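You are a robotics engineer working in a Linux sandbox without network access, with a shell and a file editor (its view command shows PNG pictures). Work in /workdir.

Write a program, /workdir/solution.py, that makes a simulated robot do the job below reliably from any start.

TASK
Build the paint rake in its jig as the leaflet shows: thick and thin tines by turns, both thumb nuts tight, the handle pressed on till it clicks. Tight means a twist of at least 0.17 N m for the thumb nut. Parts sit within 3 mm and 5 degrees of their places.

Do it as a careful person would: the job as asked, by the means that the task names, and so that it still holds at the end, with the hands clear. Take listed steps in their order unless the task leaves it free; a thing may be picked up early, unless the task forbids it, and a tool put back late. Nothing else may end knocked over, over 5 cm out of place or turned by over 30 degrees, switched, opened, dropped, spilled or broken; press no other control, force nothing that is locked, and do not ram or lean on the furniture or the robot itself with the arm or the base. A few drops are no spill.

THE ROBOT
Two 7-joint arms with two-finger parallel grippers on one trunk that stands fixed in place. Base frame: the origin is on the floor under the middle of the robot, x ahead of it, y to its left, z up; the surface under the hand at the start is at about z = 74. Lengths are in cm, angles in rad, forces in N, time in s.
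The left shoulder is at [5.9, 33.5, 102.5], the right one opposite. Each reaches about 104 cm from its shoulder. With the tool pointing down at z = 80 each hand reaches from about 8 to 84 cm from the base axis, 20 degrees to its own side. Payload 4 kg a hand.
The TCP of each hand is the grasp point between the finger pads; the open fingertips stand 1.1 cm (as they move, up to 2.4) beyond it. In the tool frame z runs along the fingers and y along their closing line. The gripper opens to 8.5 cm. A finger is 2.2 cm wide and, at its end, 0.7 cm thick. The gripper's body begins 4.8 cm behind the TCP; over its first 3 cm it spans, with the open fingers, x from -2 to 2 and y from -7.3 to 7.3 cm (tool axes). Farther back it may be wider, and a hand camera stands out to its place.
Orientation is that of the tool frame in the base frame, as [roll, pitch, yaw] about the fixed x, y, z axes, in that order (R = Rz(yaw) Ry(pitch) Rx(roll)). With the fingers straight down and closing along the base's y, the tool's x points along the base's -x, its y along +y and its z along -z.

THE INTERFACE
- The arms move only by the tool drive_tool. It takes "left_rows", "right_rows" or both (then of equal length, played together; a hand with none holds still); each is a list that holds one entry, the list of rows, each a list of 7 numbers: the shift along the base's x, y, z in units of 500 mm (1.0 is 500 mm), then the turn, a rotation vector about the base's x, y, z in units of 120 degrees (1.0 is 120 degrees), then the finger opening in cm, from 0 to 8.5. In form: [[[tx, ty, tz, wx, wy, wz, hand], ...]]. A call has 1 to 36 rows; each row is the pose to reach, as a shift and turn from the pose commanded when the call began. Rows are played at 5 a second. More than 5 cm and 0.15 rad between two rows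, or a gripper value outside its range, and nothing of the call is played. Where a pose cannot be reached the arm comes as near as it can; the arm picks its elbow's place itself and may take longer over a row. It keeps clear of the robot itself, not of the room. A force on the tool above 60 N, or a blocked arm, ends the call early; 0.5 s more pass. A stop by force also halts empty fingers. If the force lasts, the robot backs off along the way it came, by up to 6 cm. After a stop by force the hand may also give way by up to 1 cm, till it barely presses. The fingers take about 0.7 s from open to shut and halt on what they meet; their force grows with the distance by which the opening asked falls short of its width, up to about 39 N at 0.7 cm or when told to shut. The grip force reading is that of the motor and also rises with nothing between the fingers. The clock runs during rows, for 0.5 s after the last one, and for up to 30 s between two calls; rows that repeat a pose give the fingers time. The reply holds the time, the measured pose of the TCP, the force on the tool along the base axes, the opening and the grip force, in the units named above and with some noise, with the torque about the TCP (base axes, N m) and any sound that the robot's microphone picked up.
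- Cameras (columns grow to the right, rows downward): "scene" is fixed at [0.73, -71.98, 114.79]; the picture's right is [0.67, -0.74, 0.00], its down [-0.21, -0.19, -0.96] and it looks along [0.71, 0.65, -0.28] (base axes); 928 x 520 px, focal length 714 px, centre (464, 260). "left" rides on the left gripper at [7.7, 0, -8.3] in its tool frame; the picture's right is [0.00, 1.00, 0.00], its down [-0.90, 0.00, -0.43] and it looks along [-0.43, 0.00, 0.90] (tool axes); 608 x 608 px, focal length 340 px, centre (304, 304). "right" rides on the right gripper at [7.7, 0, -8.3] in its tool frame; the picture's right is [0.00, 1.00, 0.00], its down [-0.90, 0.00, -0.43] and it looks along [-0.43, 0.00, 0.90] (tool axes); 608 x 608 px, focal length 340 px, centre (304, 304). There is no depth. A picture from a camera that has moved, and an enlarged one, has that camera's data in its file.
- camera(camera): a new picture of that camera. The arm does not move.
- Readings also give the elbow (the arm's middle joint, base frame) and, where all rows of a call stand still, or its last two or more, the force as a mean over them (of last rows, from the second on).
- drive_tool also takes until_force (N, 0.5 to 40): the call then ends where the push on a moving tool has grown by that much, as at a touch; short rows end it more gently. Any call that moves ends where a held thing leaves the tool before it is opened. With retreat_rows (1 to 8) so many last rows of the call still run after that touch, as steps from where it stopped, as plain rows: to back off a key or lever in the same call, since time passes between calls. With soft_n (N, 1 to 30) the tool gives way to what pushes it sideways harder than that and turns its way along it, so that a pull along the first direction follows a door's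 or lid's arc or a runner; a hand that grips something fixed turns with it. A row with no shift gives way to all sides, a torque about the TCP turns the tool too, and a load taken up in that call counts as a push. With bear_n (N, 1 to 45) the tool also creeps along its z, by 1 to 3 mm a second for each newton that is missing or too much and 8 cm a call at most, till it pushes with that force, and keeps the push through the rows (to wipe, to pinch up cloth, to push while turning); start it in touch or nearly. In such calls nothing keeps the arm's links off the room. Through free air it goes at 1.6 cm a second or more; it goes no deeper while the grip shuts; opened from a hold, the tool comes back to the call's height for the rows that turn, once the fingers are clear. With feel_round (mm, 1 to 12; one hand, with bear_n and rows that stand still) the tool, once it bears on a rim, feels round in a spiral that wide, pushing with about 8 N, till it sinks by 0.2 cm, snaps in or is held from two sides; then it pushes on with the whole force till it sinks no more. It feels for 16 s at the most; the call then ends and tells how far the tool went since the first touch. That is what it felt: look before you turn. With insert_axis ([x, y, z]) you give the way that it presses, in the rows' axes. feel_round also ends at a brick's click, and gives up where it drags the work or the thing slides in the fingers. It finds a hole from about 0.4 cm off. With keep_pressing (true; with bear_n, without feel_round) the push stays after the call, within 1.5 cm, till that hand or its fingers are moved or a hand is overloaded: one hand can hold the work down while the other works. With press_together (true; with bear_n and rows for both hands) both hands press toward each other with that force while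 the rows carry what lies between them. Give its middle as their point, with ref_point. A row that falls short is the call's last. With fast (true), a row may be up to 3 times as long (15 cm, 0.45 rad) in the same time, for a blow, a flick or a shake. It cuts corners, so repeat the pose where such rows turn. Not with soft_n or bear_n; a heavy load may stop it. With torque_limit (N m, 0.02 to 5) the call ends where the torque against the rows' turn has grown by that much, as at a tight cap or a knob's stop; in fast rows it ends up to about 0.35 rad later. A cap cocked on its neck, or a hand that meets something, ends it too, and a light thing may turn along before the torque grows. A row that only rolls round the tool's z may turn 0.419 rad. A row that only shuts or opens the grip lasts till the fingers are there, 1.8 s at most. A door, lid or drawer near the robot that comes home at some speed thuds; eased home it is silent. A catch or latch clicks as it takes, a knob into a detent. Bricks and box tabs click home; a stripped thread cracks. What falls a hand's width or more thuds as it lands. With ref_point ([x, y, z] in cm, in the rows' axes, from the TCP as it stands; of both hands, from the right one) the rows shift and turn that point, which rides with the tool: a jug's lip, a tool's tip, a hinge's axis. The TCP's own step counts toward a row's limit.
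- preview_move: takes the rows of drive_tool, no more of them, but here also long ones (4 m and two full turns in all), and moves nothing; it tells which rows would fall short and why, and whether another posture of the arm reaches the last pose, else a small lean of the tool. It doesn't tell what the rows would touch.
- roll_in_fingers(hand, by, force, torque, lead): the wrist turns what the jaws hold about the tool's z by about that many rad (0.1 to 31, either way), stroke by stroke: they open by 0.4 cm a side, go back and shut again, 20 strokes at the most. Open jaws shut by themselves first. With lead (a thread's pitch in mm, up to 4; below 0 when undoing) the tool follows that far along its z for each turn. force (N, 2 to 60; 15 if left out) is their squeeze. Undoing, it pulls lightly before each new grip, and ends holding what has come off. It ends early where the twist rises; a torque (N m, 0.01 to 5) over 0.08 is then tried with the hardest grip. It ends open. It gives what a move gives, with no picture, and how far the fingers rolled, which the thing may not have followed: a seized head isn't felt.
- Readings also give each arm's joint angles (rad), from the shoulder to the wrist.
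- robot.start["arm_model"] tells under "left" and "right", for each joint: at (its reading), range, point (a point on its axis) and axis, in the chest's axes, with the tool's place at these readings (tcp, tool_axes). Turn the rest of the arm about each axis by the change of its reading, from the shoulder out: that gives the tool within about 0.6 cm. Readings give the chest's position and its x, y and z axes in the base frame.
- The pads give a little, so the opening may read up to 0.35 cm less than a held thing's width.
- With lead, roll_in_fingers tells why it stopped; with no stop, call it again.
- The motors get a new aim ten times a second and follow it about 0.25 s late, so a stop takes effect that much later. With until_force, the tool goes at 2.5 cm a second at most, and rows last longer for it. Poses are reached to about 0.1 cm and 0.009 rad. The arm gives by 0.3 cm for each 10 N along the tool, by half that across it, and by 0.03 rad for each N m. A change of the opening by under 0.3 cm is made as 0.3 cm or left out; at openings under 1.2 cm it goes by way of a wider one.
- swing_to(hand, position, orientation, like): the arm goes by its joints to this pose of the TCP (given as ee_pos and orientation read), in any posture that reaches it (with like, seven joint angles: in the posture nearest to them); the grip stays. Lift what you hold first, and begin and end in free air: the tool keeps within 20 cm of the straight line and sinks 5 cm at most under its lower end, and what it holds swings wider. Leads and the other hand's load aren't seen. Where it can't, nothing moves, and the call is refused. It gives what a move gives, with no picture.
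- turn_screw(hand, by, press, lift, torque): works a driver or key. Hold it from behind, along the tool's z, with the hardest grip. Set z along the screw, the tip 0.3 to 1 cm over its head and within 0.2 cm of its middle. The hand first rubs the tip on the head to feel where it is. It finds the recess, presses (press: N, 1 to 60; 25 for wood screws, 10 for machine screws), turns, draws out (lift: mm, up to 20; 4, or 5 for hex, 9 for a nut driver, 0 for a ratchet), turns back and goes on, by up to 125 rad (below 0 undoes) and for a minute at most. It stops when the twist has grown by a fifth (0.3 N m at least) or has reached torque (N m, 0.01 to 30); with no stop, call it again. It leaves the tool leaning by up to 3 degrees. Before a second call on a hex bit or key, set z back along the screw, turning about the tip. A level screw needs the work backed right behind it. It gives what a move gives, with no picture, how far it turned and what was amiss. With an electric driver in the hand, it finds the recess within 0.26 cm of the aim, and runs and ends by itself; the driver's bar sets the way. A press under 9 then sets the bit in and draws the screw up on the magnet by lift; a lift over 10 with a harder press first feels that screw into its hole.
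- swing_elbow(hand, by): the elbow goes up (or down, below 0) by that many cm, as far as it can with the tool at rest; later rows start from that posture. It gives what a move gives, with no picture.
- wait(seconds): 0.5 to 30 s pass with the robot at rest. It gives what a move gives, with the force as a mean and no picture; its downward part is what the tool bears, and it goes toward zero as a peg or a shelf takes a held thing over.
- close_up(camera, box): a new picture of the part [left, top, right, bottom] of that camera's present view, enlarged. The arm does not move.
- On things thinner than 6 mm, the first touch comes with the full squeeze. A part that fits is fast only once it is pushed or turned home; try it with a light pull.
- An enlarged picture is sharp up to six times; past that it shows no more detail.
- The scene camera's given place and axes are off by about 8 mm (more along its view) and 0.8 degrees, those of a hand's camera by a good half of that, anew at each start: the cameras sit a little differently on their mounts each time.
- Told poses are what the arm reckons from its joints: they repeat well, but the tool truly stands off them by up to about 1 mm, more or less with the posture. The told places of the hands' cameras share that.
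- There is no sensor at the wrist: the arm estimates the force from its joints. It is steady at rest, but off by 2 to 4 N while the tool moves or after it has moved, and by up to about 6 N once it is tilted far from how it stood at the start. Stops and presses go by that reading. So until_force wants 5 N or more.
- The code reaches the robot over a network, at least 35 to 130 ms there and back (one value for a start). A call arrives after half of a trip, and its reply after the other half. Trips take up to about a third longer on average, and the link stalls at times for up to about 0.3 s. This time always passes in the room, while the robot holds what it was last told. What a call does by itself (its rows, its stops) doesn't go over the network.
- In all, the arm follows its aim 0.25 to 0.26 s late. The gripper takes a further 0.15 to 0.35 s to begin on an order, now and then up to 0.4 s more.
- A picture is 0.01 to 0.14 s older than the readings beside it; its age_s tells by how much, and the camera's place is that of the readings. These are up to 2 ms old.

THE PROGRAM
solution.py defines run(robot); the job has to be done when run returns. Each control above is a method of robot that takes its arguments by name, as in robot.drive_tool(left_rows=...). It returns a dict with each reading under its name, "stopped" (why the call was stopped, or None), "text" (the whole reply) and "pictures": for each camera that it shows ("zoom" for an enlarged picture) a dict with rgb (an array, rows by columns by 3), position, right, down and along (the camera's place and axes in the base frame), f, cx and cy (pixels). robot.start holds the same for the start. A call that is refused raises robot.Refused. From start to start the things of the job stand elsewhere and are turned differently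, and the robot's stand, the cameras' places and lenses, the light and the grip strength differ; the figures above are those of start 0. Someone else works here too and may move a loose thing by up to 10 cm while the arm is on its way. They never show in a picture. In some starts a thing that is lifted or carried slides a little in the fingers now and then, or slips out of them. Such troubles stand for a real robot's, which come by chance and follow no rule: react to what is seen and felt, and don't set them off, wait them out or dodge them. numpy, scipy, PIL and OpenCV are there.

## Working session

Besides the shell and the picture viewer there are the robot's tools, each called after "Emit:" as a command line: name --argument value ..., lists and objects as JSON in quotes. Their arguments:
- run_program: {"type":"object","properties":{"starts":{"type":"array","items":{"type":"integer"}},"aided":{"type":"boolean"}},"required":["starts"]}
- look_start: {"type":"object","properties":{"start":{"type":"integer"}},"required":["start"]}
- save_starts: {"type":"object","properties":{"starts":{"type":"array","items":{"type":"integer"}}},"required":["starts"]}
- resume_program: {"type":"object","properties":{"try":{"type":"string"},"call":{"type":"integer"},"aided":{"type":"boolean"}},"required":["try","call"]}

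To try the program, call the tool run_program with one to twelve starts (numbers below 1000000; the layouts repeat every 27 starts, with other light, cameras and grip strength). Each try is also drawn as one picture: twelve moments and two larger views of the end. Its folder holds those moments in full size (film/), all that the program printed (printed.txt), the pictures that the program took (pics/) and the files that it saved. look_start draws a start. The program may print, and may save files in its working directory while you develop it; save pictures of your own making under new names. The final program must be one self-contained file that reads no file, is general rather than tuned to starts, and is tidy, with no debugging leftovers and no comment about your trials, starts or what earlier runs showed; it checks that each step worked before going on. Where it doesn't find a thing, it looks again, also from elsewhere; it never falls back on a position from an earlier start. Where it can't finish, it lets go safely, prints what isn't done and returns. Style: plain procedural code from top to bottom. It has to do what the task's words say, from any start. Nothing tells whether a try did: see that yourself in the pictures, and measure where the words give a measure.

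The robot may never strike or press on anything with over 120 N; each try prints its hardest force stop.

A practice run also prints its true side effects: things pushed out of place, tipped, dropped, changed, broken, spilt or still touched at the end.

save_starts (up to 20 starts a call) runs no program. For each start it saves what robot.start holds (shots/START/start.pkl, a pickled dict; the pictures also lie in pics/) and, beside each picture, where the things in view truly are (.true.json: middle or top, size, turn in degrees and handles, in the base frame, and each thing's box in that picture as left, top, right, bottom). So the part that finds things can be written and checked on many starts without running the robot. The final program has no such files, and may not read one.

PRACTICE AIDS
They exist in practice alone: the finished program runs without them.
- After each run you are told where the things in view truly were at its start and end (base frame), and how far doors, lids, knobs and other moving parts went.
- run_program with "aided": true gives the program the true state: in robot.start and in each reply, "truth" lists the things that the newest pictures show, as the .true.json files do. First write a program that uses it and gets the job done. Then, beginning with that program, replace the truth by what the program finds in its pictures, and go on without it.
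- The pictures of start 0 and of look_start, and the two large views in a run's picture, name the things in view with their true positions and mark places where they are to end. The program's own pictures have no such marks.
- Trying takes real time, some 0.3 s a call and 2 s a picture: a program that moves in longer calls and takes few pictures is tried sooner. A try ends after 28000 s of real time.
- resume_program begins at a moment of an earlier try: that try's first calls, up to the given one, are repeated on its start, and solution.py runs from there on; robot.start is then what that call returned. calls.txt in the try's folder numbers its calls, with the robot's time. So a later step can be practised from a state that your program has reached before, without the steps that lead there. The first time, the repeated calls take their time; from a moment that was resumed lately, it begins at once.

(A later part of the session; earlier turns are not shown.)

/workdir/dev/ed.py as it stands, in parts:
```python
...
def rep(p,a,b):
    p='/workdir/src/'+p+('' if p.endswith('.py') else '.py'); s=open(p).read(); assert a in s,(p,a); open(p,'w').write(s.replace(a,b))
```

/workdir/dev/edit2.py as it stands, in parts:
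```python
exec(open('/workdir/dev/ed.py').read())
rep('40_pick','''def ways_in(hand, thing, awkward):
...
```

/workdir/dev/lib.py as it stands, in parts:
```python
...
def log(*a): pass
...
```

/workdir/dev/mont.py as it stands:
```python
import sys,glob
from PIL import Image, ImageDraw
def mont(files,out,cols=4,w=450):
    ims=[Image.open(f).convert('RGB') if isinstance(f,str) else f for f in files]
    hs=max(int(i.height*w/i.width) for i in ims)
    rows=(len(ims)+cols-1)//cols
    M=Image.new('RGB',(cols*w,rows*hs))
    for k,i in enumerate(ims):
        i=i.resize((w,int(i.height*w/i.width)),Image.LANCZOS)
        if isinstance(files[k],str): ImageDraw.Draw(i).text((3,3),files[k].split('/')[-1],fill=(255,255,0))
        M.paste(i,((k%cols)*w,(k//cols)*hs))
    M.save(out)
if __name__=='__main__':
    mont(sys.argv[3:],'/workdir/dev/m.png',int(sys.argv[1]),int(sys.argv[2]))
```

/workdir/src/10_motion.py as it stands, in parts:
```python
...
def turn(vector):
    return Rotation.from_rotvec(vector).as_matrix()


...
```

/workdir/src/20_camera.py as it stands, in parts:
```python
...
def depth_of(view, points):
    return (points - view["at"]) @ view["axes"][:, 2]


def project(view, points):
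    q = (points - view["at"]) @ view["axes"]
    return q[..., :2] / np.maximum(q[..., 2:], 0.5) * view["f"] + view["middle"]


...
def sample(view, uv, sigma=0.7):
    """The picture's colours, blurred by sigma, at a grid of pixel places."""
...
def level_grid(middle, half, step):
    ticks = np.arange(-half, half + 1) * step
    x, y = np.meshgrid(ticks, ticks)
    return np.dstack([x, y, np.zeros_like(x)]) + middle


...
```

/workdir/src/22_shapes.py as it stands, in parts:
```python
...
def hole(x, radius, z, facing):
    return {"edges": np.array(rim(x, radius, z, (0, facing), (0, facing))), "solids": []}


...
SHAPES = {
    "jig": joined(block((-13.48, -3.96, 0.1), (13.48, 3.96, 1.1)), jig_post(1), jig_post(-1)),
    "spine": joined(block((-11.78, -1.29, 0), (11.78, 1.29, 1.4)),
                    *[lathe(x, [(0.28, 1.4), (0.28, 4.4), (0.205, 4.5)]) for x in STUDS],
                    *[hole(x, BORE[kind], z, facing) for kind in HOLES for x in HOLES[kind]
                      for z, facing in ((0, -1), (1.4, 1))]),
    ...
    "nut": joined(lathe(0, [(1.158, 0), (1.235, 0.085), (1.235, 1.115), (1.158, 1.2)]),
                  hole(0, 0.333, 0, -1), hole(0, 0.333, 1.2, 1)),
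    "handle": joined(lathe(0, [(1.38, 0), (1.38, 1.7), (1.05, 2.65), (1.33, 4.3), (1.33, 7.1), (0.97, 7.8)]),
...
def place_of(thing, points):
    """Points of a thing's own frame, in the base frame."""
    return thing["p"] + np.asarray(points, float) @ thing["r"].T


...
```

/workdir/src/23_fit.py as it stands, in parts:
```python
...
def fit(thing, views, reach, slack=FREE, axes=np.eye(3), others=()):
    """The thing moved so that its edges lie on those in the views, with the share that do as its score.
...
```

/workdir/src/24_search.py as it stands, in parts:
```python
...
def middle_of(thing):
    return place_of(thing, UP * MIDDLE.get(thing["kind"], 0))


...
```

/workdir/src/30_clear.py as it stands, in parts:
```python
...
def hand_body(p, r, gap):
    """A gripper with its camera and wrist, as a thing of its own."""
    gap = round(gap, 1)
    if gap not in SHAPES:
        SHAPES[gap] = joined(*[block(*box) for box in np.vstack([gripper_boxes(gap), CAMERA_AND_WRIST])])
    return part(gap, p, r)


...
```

```bash
cd /workdir; cat dev/devtools.py dev/r3.py dev/r5.py dev/r9.py dev/r11.py dev/lib.py dev/ed.py dev/pics.py dev/frompics.py
```

```text
import pickle,time
np.set_printoptions(precision=2,suppress=True,linewidth=200)
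NOTES=[];LOGF=open('log.txt','w')
def log(*a): print(*a,file=LOGF,flush=True)
ELB=open('elbow.txt','w')
def swivel(h):
    p,r=tool(h); n=unit(p-31*r[:,2]-shoulder[h]); e=np.array(now[h+'_elbow'])-shoulder[h]; up=UP-n*n[2]
    return np.degrees(np.arctan2(SIDE[h]*np.cross(e,up)@n,e@up))
def trace(control,arguments,reply):
    h='left' if 'left_rows' in arguments or arguments.get('hand')=='left' else 'right'
    print(control[:5],'%.0f'%now['t'],h,tool(h)[0].round(0),'z',tool(h)[1][:,2].round(1),'elbow',np.round(now[h+'_elbow']),'sw %.0f'%swivel(h),'tw %.2f'%twist(h,*tool(h)),np.array(now[h+'_joint angles']).round(1),file=ELB,flush=True)
    extra=[l for l in reply['text'].split('\n') if not l.startswith(('left_','right_','chest','t:')) and 'joints allow' not in l and 'so far' not in l]
    h='left' if 'left_rows' in arguments or arguments.get('hand')=='left' else 'right'
    opts={k:v for k,v in arguments.items() if not k.endswith('rows')}
    if extra or opts or reply['stopped']: log('  call',control,opts,'t',now['t'],h,tool(h)[0],'F',force(h),'op',opening(h),(reply['stopped'] or '')[:60],extra)
def note(tag,old,new,axes=np.eye(3),views=None):
    log('t%.0f'%now['t'],tag,old['kind'],'p',new['p'],'d',(new['p']-old['p'])@axes,'rot',np.degrees(turn_between(old['r'],new['r'])@axes),'s%.2f n%d'%(new['score'],new.get('count',0)),'#%d'%len(NOTES))
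    if views is None:
        import sys
        views=sys._getframe(1).f_locals['views']
    NOTES.append(1)
    pickle.dump(dict(tag=tag,old=dict(old),new=dict(new),views=[{k:({} if k=='blurred' else v) for k,v in w.items() if k!='tint'} for w in views],things=[dict(t) for t in others_than(old)]),open('n%03d.pkl'%(len(NOTES)-1),'wb'))
def begin(bot):
    global robot
    robot=bot
    if 'right' not in bot.start.get('pictures',{}): bot.start['pictures']={h:{'f':340.} for h in HANDS}
    now.update({k:v for k,v in bot.start.items() if k!='pictures'})
    for h in HANDS:
        asked[h]=8.5 if opening(h)>8.3 else (0 if now[h+'_finger_force']>10 else opening(h))
        shoulder[h]=np.array([5.9,33.5*SIDE[h],102.5])
STOCK=[];MISH=[]
def dump_views(views,name='stock'):
    pickle.dump(dict(views=[{k:({} if k=='blurred' else v) for k,v in w.items() if k!='tint'} for w in views],things=things,mounted=mounted,held=held,table=table,table_tint=table_tint),open(name+'%d.pkl'%len(STOCK),'wb')); STOCK.append(1)
def give_up_early():
    MISH.append(1); save_state('state%d.pkl'%len(MISH))
    if len(MISH)>=MAX_MISHAPS: raise Trouble('dev stop')
MAX_MISHAPS=5
def save_state(name):
    pickle.dump(dict(things=things,mounted=mounted,held=held,mount=mount,told_mount=told_mount,table=table,table_tint=table_tint,asked=asked),open(name,'wb'))
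def load_state(name):
    S=pickle.load(open(name,'rb'))
    things.extend(S['things']);held.update(S['held']);mounted.update(S.get('mounted',{}));mount.update(S['mount']);told_mount.update(S['told_mount']);table.update(S['table']);table_tint.update(S['table_tint']);asked.update(S['asked'])

class Saboteur:
    """Lets a held thing go after a set carrying distance (dev only)."""
    def __init__(s,bot): s.bot=bot; s.left=None; s.next=lambda kind:None; s.cur=None; s.truth={}
    def __getattr__(s,n): return getattr(s.bot,n)
    def camera(s,**kw):
        rep=s.bot.camera(**kw)
        T=rep.get('truth')
        if T:
            T=T['things'] if isinstance(T,dict) and 'things' in T else T
            if isinstance(T,dict): T=sum([v['things'] if isinstance(v,dict) else v for v in T.values()],[])
            for t in T: s.truth[t['name'],tuple(np.round(t.get('centre',[0,0,0]),0))]=t
        return rep
    def drive_tool(s,**kw):
        if len(held)==1:
            (hand,(thing,_,_)),=held.items()
            if thing is not s.cur: s.cur=thing; s.left=s.next(thing['kind'])
            if s.left is not None and list(kw)==[hand+'_rows']:
                rows=np.array(kw[hand+'_rows'][0]); d=np.cumsum(np.linalg.norm(np.diff(np.vstack([np.zeros(3),rows[:,:3]*50]),axis=0),axis=1))
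                if d[-1]>s.left:
                    k=int(np.argmax(d>s.left)); rows=rows[:k+3]; rows[max(k-1,0):,6]=opening(hand)+1.2
                    s.bot.drive_tool(**{hand+'_rows':[rows.tolist()]})
                    rep=s.bot.drive_tool(**{hand+'_rows':[[[0,0,0,0,0,0,rows[-1,6]]]]})
                    log('SABOTAGE',thing['kind'],np.array(rep[hand+'_ee_pos'])); print('drop',thing['kind'],np.array(rep[hand+'_ee_pos']).round(0))
                    asked[hand]=rows[-1,6]; s.left=None; s.cur=None
                    return dict(rep,stopped='the held thing left the tool')
                s.left-=d[-1]
        return s.bot.drive_tool(**kw)
real_run=run
real_run=run
MAX_MISHAPS=9
def run(bot):
    real_run(bot); save_state('state.pkl')
real_run=run
MAX_MISHAPS=9
def run(bot):
    rng=np.random.default_rng(int(abs(bot.start['pictures']['scene']['position'][0])*1e4)+SEED)
    sab=Saboteur(bot); count={}
    def nxt(kind):
        count[kind]=count.get(kind,0)+1
        if rng.random()<CHANCE.get(kind,0) and sum(v for k,v in count.items() if k=='drops')<DROPS:
            count['drops']=count.get('drops',0)+1
            return rng.uniform(1,{'nut':45,'handle':50}.get(kind,42))
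    sab.next=nxt
    real_run(sab); save_state('state.pkl')
SEED=0; DROPS=5; CHANCE=dict(spine=.5,thick=0,thin=0,clamp=.6,nut=.4,handle=.6)
real_run=run
MAX_MISHAPS=16
real_lay_in=lay_in; real_easiest=easiest; real_line_up=line_up; real_see_jig=see_jig
DONE=set()
def shove(tag,group):
    if tag in DONE: return
    DONE.add(tag)
    if RNG.random()>0.75: return
    d=heading(RNG.uniform(0,6.28))*RNG.choice([1.5,3,6,10]); a=turn(UP*RNG.uniform(-.15,.15)); c=group[0]['p'].copy()
    for t in group: t.update(p=c+d+a@(t['p']-c),r=a@t['r'])
    log('SHOVE',tag,d); print('shove',tag,d[:2].round(0))
def easiest(kind):
    hand,thing=real_easiest(kind)
    if kind in BORE:
        if len(mounted)==2: shove('rack',all_of('rack')+[t for t in things if t['kind'] in BORE and is_loose(t)])
    else: shove(kind,[thing])
    return hand,thing
def line_up(hand,along):
    if len(mounted)==WHEN: shove('jig',all_of('jig')+list(mounted.values()))
    return real_line_up(hand,along)
def lay_in(kind,along):
    if kind=='clamp' and 'flip' not in DONE and FLIP:
        DONE.add('flip'); global offered_face,ready_to_mount
        DONE.add('clamp')
        hand,thing=easiest(kind); park(OTHER[hand]); pick(hand,thing)
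        keep=offered_face
        try:
          for face in ([0,1.,0],[0,0,-1.]):
            offered_face=lambda g: np.array(face)
            print('flip',hand_over(hand)); hand=OTHER[hand]
        finally: offered_face=keep
        put_down(hand); raise Mishap('flipped')
    real_lay_in(kind,along)
def run(bot):
    global RNG,WHEN,FLIP
    RNG=np.random.default_rng(int(abs(bot.start['pictures']['scene']['position'][0])*1e4)); WHEN=RNG.choice([0,0,3,8,9,11]); FLIP=RNG.random()<0.6
    real_run(bot); save_state('state.pkl')
MAX_MISHAPS=16
real_secure=secure_handle; DONE=[]
def secure_handle():
    global offered_face
    real_secure()
    if DONE: return
    DONE.append(1); keep=offered_face,SIDE_GRIPS['handle']
    try:
        SIDE_GRIPS['handle']=([(0,0,6.3)],2.7,1.0); pick_one('handle'); SIDE_GRIPS['handle']=keep[1]
        offered_face=lambda g:-UP
        print('flip',hand_over(*held))
    finally: offered_face,SIDE_GRIPS['handle']=keep
    (h,(t,gp,gr)),=held.items()
    spot=min(free_spots(h),key=lambda s:s[0])[1]
    r=turn(swing(pointing(0)@gr[:,2],-UP))@pointing(0); p=spot+7.8*UP-r@gp
    travel(h,p+3*UP,r); drive(h,-3.3*UP,step=.2,until_force=6); let_go(h,2,5)
    raise Mishap('stood on end at %s'%spot)
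def run(bot):
    real_run(bot); save_state('state.pkl')
import glob,pickle,json,sys,time
sys.path.insert(0,'/workdir/dev')
for f in sorted(glob.glob('/workdir/src/*.py')): exec(compile(open(f).read(),f,'exec'))
from PIL import Image
from mont import mont
np.set_printoptions(precision=2,suppress=True,linewidth=200)
for h in HANDS: shoulder[h]=np.array([5.9,33.5*SIDE[h],102.5])
KIND={'rake jig':'jig','rake spine':'spine','clamp bar':'clamp','thumb nut':'nut','rake handle':'handle','thick tine':'thick','thin tine':'thin'}
def truth(s):
    out=[]
    for t in json.load(open(f'/workdir/shots/{s%27}/pics/000_scene.true.json'))['things']:
        if t['name'] in KIND: out.append(dict(kind=KIND[t['name']],c=np.array(t['centre']),yaw=np.radians(t['yaw']),tilt=t['tilt']))
    return out
CEN={'jig':3.3,'spine':2.25,'clamp':1.2,'nut':.6,'handle':3.9,'thick':-1.5,'thin':-1.5}
def draw(view,things,pad=25,size=450,gain=1.5,others=()):
    P=np.vstack([visible_edges(t,view,[o for o in list(things)+list(others) if o is not t])[0] for t in things])
    if len(P)<4: return None
    uv=project(view,P); c=(uv.min(0)+uv.max(0))/2; h=np.ptp(uv,axis=0).max()/2+pad; s=size/2/h
    M=np.array([[s,0,size/2-s*c[0]],[0,s,size/2-s*c[1]]])
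    im=np.clip(cv2.warpAffine(view['rgb'],M,(size,size),flags=cv2.INTER_CUBIC).astype(float)*gain,0,255).astype(np.uint8)
    for q in (uv-c)*s+size/2: cv2.circle(im,(int(q[0]*16),int(q[1]*16)),14,(0,255,0),-1,cv2.LINE_AA,4)
    return Image.fromarray(im)
SURV={0:'008_start0',**{s:f'009_start{s}' for s in (2,5,6,16,17,19,22,23)}}
def survey_views(s):
    S=pickle.load(open(f'/workdir/runs/{SURV[s]}/survey.pkl','rb')); return [dict(v,moving=[]) for v in S['right']+S['left']]
CAL0={'right':np.array([-0.1544,0.354,0.3127,-0.0017,-0.0088,-0.0044]),'left':np.array([-0.045,0.09,0.356,-0.0008,-0.006,0.0005])}
def log_views(run):
    out=[]
    for l in pickle.load(open(f'/workdir/runs/{run}/log.pkl','rb')):
        h=l['hand']
        if h=='scene': out.append(None);continue
        now[h+'_ee_pos']=l['pose'][0];now[h+'_orientation']=Rotation.from_matrix(l['pose'][1]).as_euler('xyz');now[h+'_opening']=l.get('gap',8.5)
        mount[h]=CAL0[h];out.append(as_view(h,l['pic']))
    return out
def load_stock(run,k=0):
    S=pickle.load(open(glob.glob('/workdir/runs/'+run.replace('_','_start'))[0]+f'/stock{k}.pkl','rb'))
    things[:]=S['things'];mounted.clear();mounted.update(S['mounted']);held.clear();held.update(S['held']);table.update(S['table']);table_tint.update(S['table_tint'])
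    for v in S['views']:
        for m in v['moving']:
            if m['kind'] not in SHAPES: hand_body(m['p'],m['r'],m['kind'])
    return S['views']
def dump_views(*v): pass
def look_closer(kind,target,radius): print('   closer',kind,target,radius); return []
def log(*a): pass
def note(*a): pass
def load_drop(s):
    run=f'/workdir/runs/024_start{s}'; k=len(glob.glob(run+'/stock*.pkl'))-1
    views=load_stock(f'024_{s}',k)
    T=[dict(kind=KIND[t['name']],c=np.array(t['centre']),yaw=np.radians(t['yaw']),tilt=t['tilt']) for t in pickle.load(open(run+'/truth.pkl','rb')) if t['name'] in KIND]
    U=[]
    for t in T:
        if not any(u['kind']==t['kind'] and np.linalg.norm(u['c']-t['c'])<0.5 for u in U): U.append(t)
    return views,U
def crops(views,c,n=3,half=4.5,size=200):
    out=[]
    vs=[v for v in views if in_sight(v,c[None],0.5)[0]]
    for v in sorted(vs,key=lambda v:np.linalg.norm(v['at']-c))[:n]:
        uv=project(v,c); h=half*v['f']/depth_of(v,c); s=size/2/h
        out.append(Image.fromarray(cv2.warpAffine(v['rgb'],np.array([[s,0,size/2-s*uv[0]],[0,s,size/2-s*uv[1]]]),(size,size),flags=cv2.INTER_CUBIC)))
    return out+[Image.new('RGB',(size,size))]*(n-len(out))
def sub(p,a,b,new):
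    p='/workdir/src/'+p+('' if p.endswith('.py') else '.py'); s=open(p).read(); i=s.index(a); j=s.index(b,i) if b else len(s)
    open(p,'w').write(s[:i]+new+s[j:])
def rep(p,a,b):
    p='/workdir/src/'+p+('' if p.endswith('.py') else '.py'); s=open(p).read(); assert a in s,(p,a); open(p,'w').write(s.replace(a,b))
# pics.py RUN_START t0 t1 : montage of the program's pictures between two robot times
import sys,glob,re
sys.path.insert(0,'/workdir/dev')
from mont import mont
from PIL import Image,ImageDraw
run=glob.glob('/workdir/runs/'+sys.argv[1].replace('_','_start'))[0]
T=[float(l.split()[1]) for l in open(run+'/calls.txt') if l.split()[-1] in('camera','close_up')]
P=sorted(glob.glob(run+"/pics/*.png"),key=lambda p:int(p.split("/")[-1].split("_")[0]))
P=P[len(P)-len(T):]
ims=[]
for t,p in zip(T,P):
    if float(sys.argv[2])<=t<=float(sys.argv[3]):
        im=Image.open(p).convert('RGB').resize((300,300)); ImageDraw.Draw(im).text((4,4),'%.0f %s'%(t,p.split('/')[-1]),fill=(255,255,0)); ims.append(im)
mont(ims,'/workdir/dev/m.png',min(6,len(ims)),260)
exec(open('/workdir/dev/lib.py').read())
AX=Rotation.from_matrix(np.column_stack([[0,1,0],[-.903,0,-.43],[-.43,0,.903]])).as_matrix()
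def pic_views(run):
    run=glob.glob('/workdir/runs/'+run.replace('_','_start'))[0]
    T=[float(l.split()[1]) for l in open(run+'/calls.txt') if l.split()[-1] in('camera','close_up')]
    P=sorted(glob.glob(run+"/pics/*.png"),key=lambda p:int(p.split("/")[-1].split("_")[0])); return list(zip(T,P[len(P)-len(T):]))
def load_view(p,hand=None,gap=8.5):
    J=json.load(open(p[:-3]+'json')); hand=hand or p.split('_')[-1][:-4]
    ax=Rotation.from_matrix(np.column_stack([J['right'],J['down'],J['along']])).as_matrix(); r=ax@AX.T; at=np.array(J['position'])
    f=J.get('f',340.)
    return aim_view(dict(hand=hand,rgb=np.array(Image.open(p).convert('RGB')),f=f,middle=np.array([J.get('cx',304),J.get('cy',304)])-.5,told_at=at,told_axes=ax,tool=(at-r@CAMERA_PLACE,r),gap=gap,moving=[hand_body(np.array([42,40*-SIDE[hand],102.]),pointing(0),8.5)]),mount[hand])
def set_up(L):
    V=[load_view(p) for t,p in L[:18]]
    for h in HANDS:
        own_=[v for v in V if v['hand']==h]; calibrate(h,own_,np.array([57,18*SIDE[h],74.3]))
        g=level_grid(np.array([55,15*SIDE[h],74.]),35,.8); table_tint[h]=np.median(np.vstack([tint(sample(v,project(v,g)))[in_sight(v,g)] for v in own_]),axis=0)
    return V
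if __name__=='__main__':
    L=pic_views(sys.argv[1]); set_up(L)
    V=[load_view(p) for t,p in L if t>float(sys.argv[2]) and 'zoom' not in p][:18]
    take_stock(V)
    for t in things: print(t['kind'],middle_of(t),t['r'][:,2],round(t['score'],2))
```

```bash
cd /workdir; grep -n -i -E "nut|MISHAP|short|=====" runs/045_start114/log.txt | cut -c1-210 | sed -n 1,140p; cat dev/notes.py
```

```text
1:===== find the parts ()
18:  stock nut [ 74.88 -26.07  74.98] [-0.01  0.    1.  ] yaw-11 s0.77
19:  stock nut [ 81.6  -33.74  74.6 ] [0.67 0.01 0.74] yaw-12 s0.72
27:===== keep the handle from rolling off ()
58:MISHAP t217 stood on end at [55.   -6.   74.04]
69:  stock nut [ 82.34 -34.1   74.61] [0.79 0.02 0.61] yaw-17 s0.73
70:  stock nut [ 75.67 -26.22  74.95] [-0.04 -0.03  1.  ] yaw-11 s0.72
78:===== lay the spine in the jig ('spine', 0)
88:short 0.03 [-0.02 -0.02  0.03] [-0.5 -2.1  2.7]
90:===== put in a thick tine ('thick', -7.2)
100:short -0.05 [-0.02  0.02 -0.05] [ 1.   1.3 -0.5]
102:===== put in a thick tine ('thick', -2.4)
112:short -0.03 [ 0.01 -0.01 -0.03] [-0.8 -0.7  1.2]
114:===== put in a thick tine ('thick', 2.4)
124:short 0.06 [0.   0.03 0.06] [0.  2.9 2.5]
126:===== put in a thick tine ('thick', 7.2)
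136:short 0.02 [0.01 0.02 0.02] [ 1.3 -0.6  2.8]
138:===== put in a thin tine ('thin', -4.8)
148:short 0.09 [ 0.05 -0.02  0.09] [2.8 0.6 2.8]
150:===== put in a thin tine ('thin', 0.0)
160:short 0.08 [-0.03 -0.01  0.08] [1.1 0.5 2.3]
162:===== put in a thin tine ('thin', 4.8)
172:short 0.16 [0.03 0.01 0.16] [2.1 0.6 0.2]
174:===== lay the clamp bar on ('clamp', 0)
184:short 0.13 [-0.01  0.01  0.13] [-0.3  0.   4.8]
186:===== screw a thumb nut on (-10.2,)
187:t654 look nut p [ 75.68 -26.24  75.07] d [ 0.01 -0.02  0.11] rot [-1.67  1.87 -0.01] s0.85 n0 #73
188:t655 look nut p [ 75.67 -26.24  75.08] d [-0.    0.    0.01] rot [-0.61  0.58 -0.1 ] s0.87 n0 #74
189:  grasp right nut colour [np.float32(0.89)] cost 0.2 z [-0. -0. -1.] tips [-0.   -0.    0.24] gap 4.1
191:t662 hold nut p [ 75.7  -26.19  78.1 ] d [0.07 0.03 0.05] rot [ 0.04  0.33 -0.  ] s0.86 n0 #75
194:t670 hold nut p [64.66  2.04 84.63] d [-0.01 -0.    0.02] rot [ 0.06  0.28 -0.  ] s0.86 n0 #78
196:short 0.9 [0.07 0.09 0.9 ] [-0.4 -0.3  6.2]
198:t734 look nut p [64.79  2.21 83.67] d [ 0.    0.08 -0.08] rot [-0.01 -0.02  0.  ] s0.86 n0 #79
200:t784 look nut p [64.81  2.14 83.47] d [ 0.02 -0.07  0.01] rot [ 0.   -0.06  0.  ] s0.85 n0 #80
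202:t806 look nut p [64.69  2.08 83.43] d [-0.12 -0.06  0.  ] rot [-0.01 -0.1   0.  ] s0.85 n0 #81
203:===== screw a thumb nut on (10.2,)
204:t815 look nut p [ 82.08 -34.36  74.6 ] d [-0.27 -0.26 -0.  ] rot [ 0.04  0.03 -0.21] s0.53 n0 #82
205:MISHAP t815 no room to grip the thumb nut
207:  closer nut [ 83.09 -34.09  75.31] 4.2 5 [(array([ 82.5, -33.9,  75.1]), np.float64(0.81))]
214:  stock nut [64.87  1.89 83.24] [0.   0.01 1.  ] yaw-25 s0.85
223:  stock nut [ 82.48 -33.94  75.09] [ 1.   -0.04 -0.  ] yaw-93 s0.81
224:t954 look nut p [ 82.48 -33.93  75.13] d [-0.    0.02  0.04] rot [-0.01 -0.2   0.29] s0.81 n0 #83
225:t955 look nut p [ 82.49 -33.94  75.27] d [ 0.01 -0.01  0.14] rot [-0.07 -0.41 -0.81] s0.80 n0 #84
226:  grasp right nut colour [np.float32(0.89)] cost 4.9 z [ 0.21 -0.21 -0.96] tips [0.49 0.11 1.28] gap 4.1
228:t961 hold nut p [ 82.53 -33.94  78.24] d [ 0.02 -0.05  0.01] rot [-0.08 -0.46  0.37] s0.84 n0 #85
229:  put down nut from [ 82.53 -33.94  78.24] at [ 68.26 -43.34  74.99] z [-0.26 -0.44 -0.86]
231:t973 look nut p [ 68.19 -43.36  76.19] d [ 0.03 -0.08  0.  ] rot [-0.26 -0.15 -0.02] s0.20 n0 #86
232:MISHAP t973 the thumb nut is not where it was
239:  stock nut [64.74  1.92 83.37] [0.   0.01 1.  ] yaw-25 s0.85
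248:  stock nut [ 69.01 -42.13  75.  ] [-0.02  0.02  1.  ] yaw-2 s0.79
249:t1056 look nut p [ 69.06 -42.16  75.07] d [ 0.05 -0.03  0.07] rot [ 0.57  0.75 -0.17] s0.85 n0 #87
250:t1057 look nut p [ 69.05 -42.07  75.02] d [-0.02  0.09 -0.04] rot [0.24 0.09 0.29] s0.75 n0 #88
251:  grasp right nut colour [np.float32(0.9)] cost 0.2 z [-0. -0. -1.] tips [ 0.02 -0.09  0.29] gap 4.1
253:t1064 hold nut p [ 69.04 -42.08  78.  ] d [0.   0.03 0.01] rot [0.13 0.13 0.  ] s0.75 n0 #89
256:t1074 hold nut p [44.24  2.84 84.73] d [-0.01  0.    0.01] rot [ 0.04 -0.05  0.  ] s0.74 n0 #92
258:short 0.41 [ 0.05 -0.03  0.41] [3.4 1.6 1.1]
260:t1131 look nut p [44.23  2.64 83.27] d [-0.07 -0.13 -0.07] rot [ 0.08 -0.12 -0.  ] s0.80 n0 #93
262:t1194 look nut p [44.24  2.63 83.29] d [ 0.01 -0.01  0.21] rot [ 0.02 -0.07  0.  ] s0.79 n0 #94
264:t1222 look nut p [44.29  2.65 83.31] d [0.05 0.02 0.07] rot [-0.03 -0.04 -0.  ] s0.80 n0 #95
265:===== tighten the thumb nuts ()
266:t1232 look nut p [64.59  2.03 83.08] d [-0.14  0.1  -0.29] rot [-0.05 -0.06  0.  ] s0.75 n0 #96
269:t1257 look nut p [64.81  2.06 83.33] d [0.21 0.03 0.33] rot [0.06 0.03 0.  ] s0.85 n0 #97
271:t1266 look nut p [44.36  2.72 83.13] d [ 0.07  0.07 -0.18] rot [-0.05  0.09 -0.  ] s0.81 n0 #98
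274:t1290 look nut p [44.4   2.73 83.24] d [0.04 0.02 0.19] rot [-0.   -0.03  0.  ] s0.78 n0 #99
276:t1296 look nut p [64.83  2.12 83.3 ] d [ 0.02  0.06 -0.03] rot [-0.01  0.05  0.  ] s0.85 n0 #100
279:t1322 look nut p [64.87  2.03 83.27] d [ 0.05 -0.09  0.05] rot [ 0.08 -0.03  0.  ] s0.85 n0 #101
281:t1329 look nut p [44.47  2.75 83.26] d [0.07 0.02 0.01] rot [ 0.01 -0.02  0.  ] s0.81 n0 #102
284:t1353 look nut p [44.5   2.78 83.26] d [0.03 0.03 0.07] rot [-0.   -0.03  0.  ] s0.78 n0 #103
286:t1362 look nut p [64.83  2.08 83.2 ] d [-0.04  0.05 -0.07] rot [ 0.02 -0.   -0.  ] s0.87 n0 #104
289:t1386 look nut p [64.77  2.04 83.21] d [-0.06 -0.04  0.08] rot [ 0.03 -0.06  0.  ] s0.83 n0 #105
291:t1392 look nut p [44.45  2.8  84.16] d [-0.05  0.02  0.91] rot [-0.15  0.09  0.  ] s0.77 n0 #106
294:t1415 look nut p [44.52  2.75 84.34] d [ 0.07 -0.06  0.25] rot [ 0.05  0.12 -0.  ] s0.74 n0 #107
296:t1422 look nut p [64.61  2.07 82.87] d [-0.16  0.04 -0.34] rot [-0.04 -0.06 -0.  ] s0.70 n0 #108
299:t1446 look nut p [64.85  2.05 83.11] d [ 0.24 -0.02  0.32] rot [ 0.07  0.05 -0.  ] s0.84 n0 #109
301:t1455 look nut p [44.27  2.97 84.45] d [-0.26  0.23  0.11] rot [-0.1  -0.07 -0.  ] s0.41 n0 #110
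302:MISHAP t1455 a nut is not seen on its stud
304:  closer nut [96.17 11.71 82.2 ] 4.2 5 []
305:  closer nut [ 87.39 -52.07  75.35] 4.2 5 [(array([ 90.6, -53.4,  75.2]), np.float64(0.6)), (array([ 90.6, -53.4,  75.2]), np.float64(0.6)), (array([ 84.3, -52.7,  76.1]), np.float64(0.49)), (array([ 84.2, 
306:  closer nut [65.26 51.98 74.69] 4.2 1 []
307:  closer nut [44.53  2.75 76.04] 13.2 5 [(array([43.5,  6.7, 77.1]), np.float64(0.6)), (array([44.7,  2.8, 84.3]), np.float64(0.5))]
314:  stock nut [64.84  2.04 83.12] [0. 0. 1.] yaw-25 s0.84
323:MISHAP t1615 no thumb nut is found where a hand can grip it
324:  closer nut [ 87.27 -52.22  75.3 ] 4.2 5 [(array([ 89.3, -53.3,  75.8]), np.float64(0.64)), (array([ 89.3, -53.3,  75.8]), np.float64(0.64)), (array([ 85.1, -52.7,  74.9]), np.float64(0.6)), (array([ 85.1,
331:  stock nut [64.86  2.06 83.2 ] [0. 0. 1.] yaw-25 s0.84
340:  stock nut [ 89.34 -53.29  75.82] [ 0.02 -0.99 -0.14] yaw1 s0.64
341:t1725 look nut p [ 89.24 -53.39  75.82] d [-0.1  -0.1  -0.01] rot [ 0.17  0.03 -0.58] s0.49 n0 #111
342:MISHAP t1725 the thumb nut is not where it was
343:  closer nut [104.48  10.45  74.88] 4.2 1 []
344:  closer nut [ 84.8  -57.48  75.24] 4.2 5 [(array([ 85. , -52.9,  74.5]), np.float64(0.7)), (array([ 84.2, -60.8,  73.3]), np.float64(0.53)), (array([ 84.2, -60.8,  73.3]), np.float64(0.53)), (array([ 87.7,
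351:  stock nut [64.88  2.19 83.27] [-0.  0.  1.] yaw-25 s0.84
360:  stock nut [ 85.04 -52.86  74.52] [ 0.02 -1.   -0.08] yaw1 s0.70
361:MISHAP t1841 no thumb nut is found where a hand can grip it
362:  closer nut [88.84 13.16 85.19] 4.2 5 []
364:  closer nut [ 84.89 -58.01  74.97] 4.2 5 [(array([ 84.1, -61.1,  73.8]), np.float64(0.54)), (array([ 83.9, -58. ,  74.2]), np.float64(0.5)), (array([ 87.6, -56.1,  73.9]), np.float64(0.5)), (array([ 87.6, 
365:  closer nut [ 85.05 -53.46  76.04] 13.2 5 [(array([ 76.4, -65.4,  74.4]), np.float64(0.72)), (array([ 78. , -52.8,  75.7]), np.float64(0.64)), (array([ 88.8, -54.1,  75.2]), np.float64(0.6)), (array([ 88.8
372:  stock nut [64.88  2.18 83.28] [-0.  0.  1.] yaw-25 s0.84
381:  stock nut [ 76.42 -65.44  74.38] [ 0.98 -0.   -0.2 ] yaw167 s0.72
382:MISHAP t1997 no thumb nut is found where a hand can grip it
383:  closer nut [ 84.91 -58.27  74.68] 4.2 5 [(array([ 83.9, -58.1,  74. ]), np.float64(0.51)), (array([ 85.3, -58.1,  75.5]), np.float64(0.49)), (array([ 87.2, -56.1,  74.8]), np.float64(0.48)), (array([ 87.2
384:  closer nut [ 87.36 -52.27  75.22] 4.2 5 [(array([ 89.6, -53.7,  75.9]), np.float64(0.62)), (array([ 89.6, -53.7,  75.9]), np.float64(0.62)), (array([ 84.2, -53.8,  77. ]), np.float64(0.54)), (array([ 85. 
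391:  stock nut [64.82  2.06 83.22] [-0.  0.  1.] yaw-25 s0.84
400:  stock nut [ 89.57 -53.75  75.9 ] [ 0.01 -0.99 -0.1 ] yaw1 s0.62
401:t2140 look nut p [ 89.59 -53.91  75.93] d [ 0.02 -0.16  0.03] rot [-0.36 -0.01  0.32] s0.43 n0 #112
402:MISHAP t2140 the thumb nut is not where it was
404:  closer nut [96.15 11.94 83.44] 4.2 5 []
405:  closer nut [ 84.92 -57.71  75.11] 4.2 5 [(array([ 87.9, -55.2,  74.4]), np.float64(0.55)), (array([ 87.9, -55.2,  74.4]), np.float64(0.55)), (array([ 85.3, -58.2,  75.6]), np.float64(0.5)), (array([ 84.6,
407:  closer nut [ 89.58 -54.34  76.04] 13.2 5 [(array([ 77. , -54. ,  75.3]), np.float64(0.59)), (array([ 78.6, -53.6,  75.9]), np.float64(0.58)), (array([101.1, -53.1,  74.5]), np.float64(0.58)), (array([101.
408:  closer nut [ 77.01 -65.44  76.04] 13.2 5 [(array([ 65.1, -66.4,  75.8]), np.float64(0.65)), (array([ 87. , -56.6,  75.3]), np.float64(0.61)), (array([ 87.4, -54.7,  74.9]), np.float64(0.55)), (array([ 87.
415:  stock nut [64.81  2.04 83.05] [0.   0.01 1.  ] yaw-25 s0.84
424:  stock nut [ 65.13 -66.4   75.76] [ 0.01 -0.99 -0.13] yaw2 s0.65
425:t2335 look nut p [ 65.11 -66.54  75.76] d [-0.02 -0.14  0.  ] rot [-0.47 -0.04 -0.77] s0.47 n0 #113
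426:MISHAP t2335 the thumb nut is not where it was
427:  closer nut [89.72 12.97 85.44] 4.2 5 []
428:  closer nut [ 84.81 -58.01  75.08] 4.2 5 [(array([ 87.5, -56. ,  74.1]), np.float64(0.5)), (array([ 87.5, -56. ,  74.1]), np.float64(0.5)), (array([ 85.2, -58.2,  75.6]), np.float64(0.49)), (array([ 83.8, 
429:  closer nut [ 65.14 -67.    76.04] 13.2 5 [(array([ 71. , -78.6,  75.6]), np.float64(0.62)), (array([ 71. , -78.6,  75.6]), np.float64(0.62)), (array([ 71.3, -67.1,  74.7]), np.float64(0.61)), (array([ 52.
436:  stock nut [64.87  2.03 83.17] [0. 0. 1.] yaw-25 s0.84
445:  stock nut [ 70.96 -78.59  75.64] [ 0.97 -0.12  0.19] yaw8 s0.62
446:t2497 look nut p [ 70.4  -78.23  75.66] d [-0.56  0.37  0.01] rot [-0.   -0.27  0.1 ] s0.36 n0 #114
447:MISHAP t2497 the thumb nut is not where it was
exec(open('/workdir/dev/lib.py').read())
ims=[]
for a in sys.argv[1:]:
    if '_' in a: run=glob.glob('/workdir/runs/'+a.replace('_','_start'))[0]; continue
    N=pickle.load(open(f'{run}/n{int(a):03d}.pkl','rb'))
    for v in N['views'][-2:]:
        for m in v['moving']:
            if m['kind'] not in SHAPES: hand_body(m['p'],m['r'],m['kind'])
        im=draw(v,[N['new']],60,400,1.3,[] if N['tag']=='hold' else N['things']) or Image.fromarray(v['rgb']); ims.append(im)
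mont(ims,'/workdir/dev/m.png',min(4,len(ims)),400)
```

```bash
cd /workdir; cat > dev/n1.py <<'E'
exec(open('/workdir/dev/lib.py').read())
import re,os
from PIL import ImageDraw
out=[]
for L in sorted(glob.glob('/workdir/runs/0[234]*/log.txt')):
    run=os.path.dirname(L); lines=open(L).read().split('\n'); first=None; odd=False
    for i,l in enumerate(lines):
        if 'SABOTAGE nut' in l or 'put down nut' in l or 'thumb nut slipped' in l or 'nut slipped' in l: odd=True
        if 'grasp' in l and ' nut ' in l: first=None
        m=re.match(r't\d+ hold nut .*#(\d+)',l)
        if m and first is None: first=int(m.group(1))
        if l.startswith('short') and first is not None:
            out.append((run,first,float(l.split()[1]),odd)); first=None; odd=False
        if l.startswith('=====') and 'nut' not in l: first=None
pickle.dump(out,open('/workdir/dev/nutholds.pkl','wb'))
print(len(out),sum(o[3] for o in out)); print(np.sort([o[2] for o in out]))
def face(v,t,z=1.2,half=1.4,n=140):
    g=level_grid(np.array([0,0,z]),n//2,half/(n//2))
    return sample(v,project(v,place_of(t,g)),0.7)
ims=[]
sel=[o for o in out if o[3] or o[2]<0.6]+[o for o in out if not o[3] and o[2]>=0.6][::6]
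for run,k,s,odd in sel:
    try: N=pickle.load(open(f'{run}/n{k:03d}.pkl','rb'))
    except Exception as e: print(run,k,e); continue
    im=face(N['views'][0],N['new']); im=Image.fromarray(np.clip(im*200/np.percentile(im,97),0,255).astype(np.uint8))
    ImageDraw.Draw(im).text((2,2),'%s %.2f %s'%(run.split('/')[-1].replace('start',''),s,'X' if odd else ''),fill=(255,255,0)); ims.append(im)
mont(ims,'/workdir/dev/m.png',9,141)
E
python3 dev/n1.py
```

```text
58 10
[0.41 0.5  0.51 0.51 0.53 0.53 0.54 0.54 0.54 0.56 0.56 0.57 0.58 0.59 0.6  0.6  0.61 0.61 0.61 0.62 0.62 0.63 0.64 0.65 0.65 0.65 0.65 0.65 0.65 0.66 0.66 0.66 0.66 0.66 0.67 0.67 0.67 0.67 0.67
 0.67 0.68 0.68 0.68 0.69 0.69 0.69 0.7  0.7  0.71 0.72 0.72 0.72 0.73 0.74 0.75 0.78 0.9  0.95]
/workdir/runs/028_start43 93 [Errno 2] No such file or directory: '/workdir/runs/028_start43/n093.pkl'
/workdir/runs/029_start45 87 [Errno 2] No such file or directory: '/workdir/runs/029_start45/n087.pkl'
/workdir/runs/029_start46 78 [Errno 2] No such file or directory: '/workdir/runs/029_start46/n078.pkl'
/workdir/runs/029_start47 90 [Errno 2] No such file or directory: '/workdir/runs/029_start47/n090.pkl'
/workdir/runs/029_start48 89 [Errno 2] No such file or directory: '/workdir/runs/029_start48/n089.pkl'
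/workdir/runs/029_start48 101 [Errno 2] No such file or directory: '/workdir/runs/029_start48/n101.pkl'
/workdir/runs/027_start39 67 [Errno 2] No such file or directory: '/workdir/runs/027_start39/n067.pkl'
/workdir/runs/028_start40 93 [Errno 2] No such file or directory: '/workdir/runs/028_start40/n093.pkl'
/workdir/runs/029_start47 102 [Errno 2] No such file or directory: '/workdir/runs/029_start47/n102.pkl'
```

View /workdir/dev/m.png

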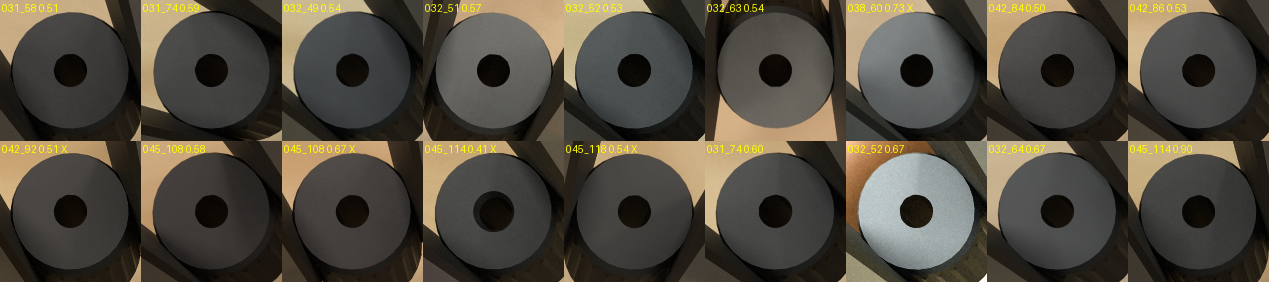

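```bash
cd /workdir; cat > dev/n2.py <<'E'
exec(open('/workdir/dev/lib.py').read())
def load(run,k):
    N=pickle.load(open(f'/workdir/runs/{run}/n{k:03d}.pkl','rb'))
    for v in N['views']:
        for m in v['moving']:
            if m['kind'] not in SHAPES: hand_body(m['p'],m['r'],m['kind'])
    return N
ims=[]
for k in (83,84,85,87,88,89,93,98):
    N=load('045_start114',k); v=N['views'][-1]; t=N['new']
    c=middle_of(t); uv=project(v,c); h=1.7*v['f']/depth_of(v,c); s=320/2/h
    im=cv2.warpAffine(v['rgb'],np.array([[s,0,160-s*uv[0]],[0,s,160-s*uv[1]]]),(320,320),flags=cv2.INTER_CUBIC)
    ims.append(Image.fromarray(np.clip(im*2.5,0,255).astype(np.uint8)))
mont(ims,'/workdir/dev/m.png',4,320)
N=load('045_start114',89); v=N['views'][0]; t=N['new']
for r,z in [(r,z) for z in (1.2,1.15,1.11,1.05) for r in (.31,.333,.36,.39,.41,.42,.43,.45)]:
    a=np.linspace(0,6.28,60); ring=lambda r:sample(v,project(v,place_of(t,np.stack([r*np.cos(a),r*np.sin(a),a*0+z],-1)))[None])[0].mean(-1)
    print(r,z,round(float(np.median(ring(r+.012)-ring(r-.012))),1),end=' | ')
E
python3 dev/n2.py
```

```text
0.31 1.2 0.4 | 0.333 1.2 0.0 | 0.36 1.2 0.6 | 0.39 1.2 5.5 | 0.41 1.2 36.8 | 0.42 1.2 25.5 | 0.43 1.2 3.8 | 0.45 1.2 -0.6 | 0.31 1.15 2.7 | 0.333 1.15 2.0 | 0.36 1.15 1.5 | 0.39 1.15 3.2 | 0.41 1.15 1.2 | 0.42 1.15 1.5 | 0.43 1.15 3.3 | 0.45 1.15 1.2 | 0.31 1.11 0.9 | 0.333 1.11 9.3 | 0.36 1.11 2.0 | 0.39 1.11 0.2 | 0.41 1.11 0.2 | 0.42 1.11 0.7 | 0.43 1.11 0.8 | 0.45 1.11 0.4 | 0.31 1.05 3.5 | 0.333 1.05 1.4 | 0.36 1.05 2.0 | 0.39 1.05 0.7 | 0.41 1.05 0.1 | 0.42 1.05 0.4 | 0.43 1.05 0.5 | 0.45 1.05 0.0 | 
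```

View /workdir/dev/m.png

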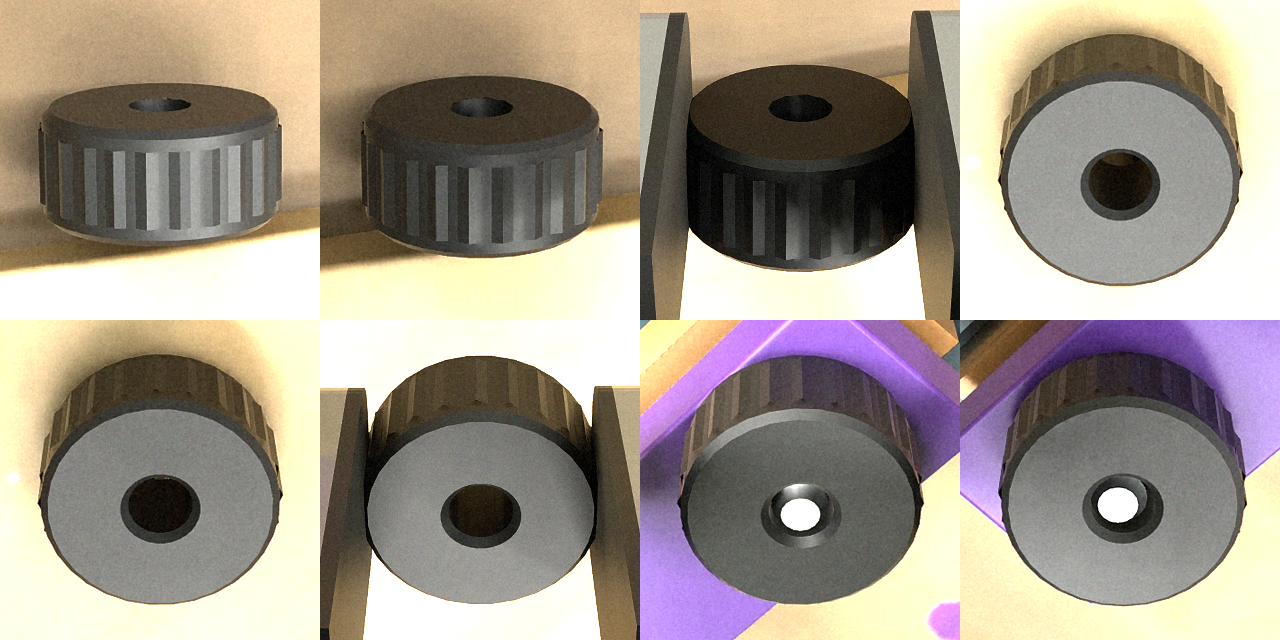

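```bash
cd /workdir; cp -r src src_bak_045; cat > /tmp/e1.py <<'E'
exec(open('/workdir/dev/ed.py').read())
rep('22_shapes','hole(0, 0.333, 0, -1), hole(0, 0.333, 1.2, 1)),','hole(0, 0.412, 0, -1), hole(0, 0.333, 1.2, 1)),')
E
python3 /tmp/e1.py
cat > dev/n3.py <<'E'
exec(open('/workdir/dev/lib.py').read())
import re,os
def load(run,k):
    N=pickle.load(open(f'{run}/n{k:03d}.pkl','rb'))
    for v in N['views']:
        for m in v['moving']:
            if m['kind'] not in SHAPES: hand_body(m['p'],m['r'],m['kind'])
    return N
def turned_over(nut): return dict(nut, p=place_of(nut, (0, 0, 1.2)), r=nut["r"] @ turn([np.pi, 0, 0]))
R=[]
for L in sorted(glob.glob('/workdir/runs/0[34]*/log.txt')):
    run=os.path.dirname(L)
    for l in open(L):
        m=re.match(r't\d+ (hold|look) nut .*#(\d+)',l)
        if not m or not os.path.exists(f'{run}/n{int(m.group(2)):03d}.pkl'): continue
        N=load(run,int(m.group(2))); t=N['new']
        if t['score']<0.5: continue
        oth=[] if N['tag']=='hold' else N['things']
        sl=(.1,.1,.1,.02,.02,.02)
        a=fit(t,N['views'],0.1,sl,others=oth)['score']; b=fit(turned_over(t),N['views'],0.1,sl,others=oth)['score']
        R.append((b-a,a,run[-12:],m.group(2),N['tag'],round(t['p'][2],1),round(t['r'][2,2],1)))
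R.sort(reverse=True)
print(len(R),np.percentile([r[0] for r in R],[1,10,50,80,90]))
for r in R[:40]: print('%.3f %.2f'%r[:2],*r[2:])
E
time python3 dev/n3.py
```

```text
697 [-0.23 -0.2  -0.16 -0.12 -0.09]
0.113 0.75 045_start114 89 hold 78.0 1.0
0.108 0.74 045_start114 92 hold 84.7 1.0
0.090 0.76 045_start114 106 look 84.2 1.0
0.055 0.81 045_start114 102 look 83.3 1.0
0.053 0.79 045_start114 94 look 83.3 1.0
0.052 0.78 045_start114 107 look 84.3 1.0
0.050 0.78 045_start114 103 look 83.3 1.0
0.045 0.79 045_start114 99 look 83.2 1.0
0.044 0.80 045_start114 93 look 83.3 1.0
0.044 0.80 045_start114 95 look 83.3 1.0
0.040 0.82 045_start114 98 look 83.1 1.0
0.007 0.52 045_start114 82 look 74.6 0.6
0.005 0.86 045_start114 87 look 75.1 1.0
-0.003 0.75 045_start114 88 look 75.0 1.0
-0.029 0.81 045_start114 84 look 75.3 0.0
-0.034 0.72 /032_start50 123 look 83.1 1.0
-0.037 0.81 /032_start53 87 look 83.3 1.0
-0.037 0.68 /031_start56 130 look 83.2 1.0
-0.039 0.83 /032_start53 91 look 83.3 1.0
-0.040 0.81 045_start114 83 look 75.1 0.0
-0.041 0.70 /032_start63 113 look 83.2 1.0
-0.042 0.83 /032_start53 102 look 83.3 1.0
-0.045 0.68 /032_start49 127 look 83.1 1.0
-0.049 0.73 /033_start51 9 look 83.0 1.0
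-0.049 0.65 /032_start49 126 look 83.1 1.0
-0.054 0.71 045_start114 108 look 82.9 1.0
-0.056 0.75 /032_start51 119 look 83.2 1.0
-0.057 0.68 /033_start51 10 look 83.0 1.0
-0.060 0.83 /032_start53 93 look 83.3 1.0
-0.061 0.68 /032_start63 114 look 83.1 1.0
-0.061 0.83 /032_start63 74 hold 77.7 0.8
-0.062 0.74 045_start108 129 look 83.2 1.0
-0.062 0.71 /031_start58 116 look 83.1 1.0
-0.063 0.83 /032_start53 73 look 83.4 1.0
-0.066 0.70 /031_start74 119 look 83.1 1.0
-0.067 0.69 /042_start84 143 look 83.1 1.0
-0.067 0.76 /032_start64 128 look 83.2 1.0
-0.067 0.69 /032_start64 129 look 83.1 1.0
-0.067 0.73 /032_start53 118 look 83.2 1.0
-0.068 0.83 /032_start53 71 look 83.6 1.0
real	0m21.324s
user	0m19.731s
sys	0m1.010s
```

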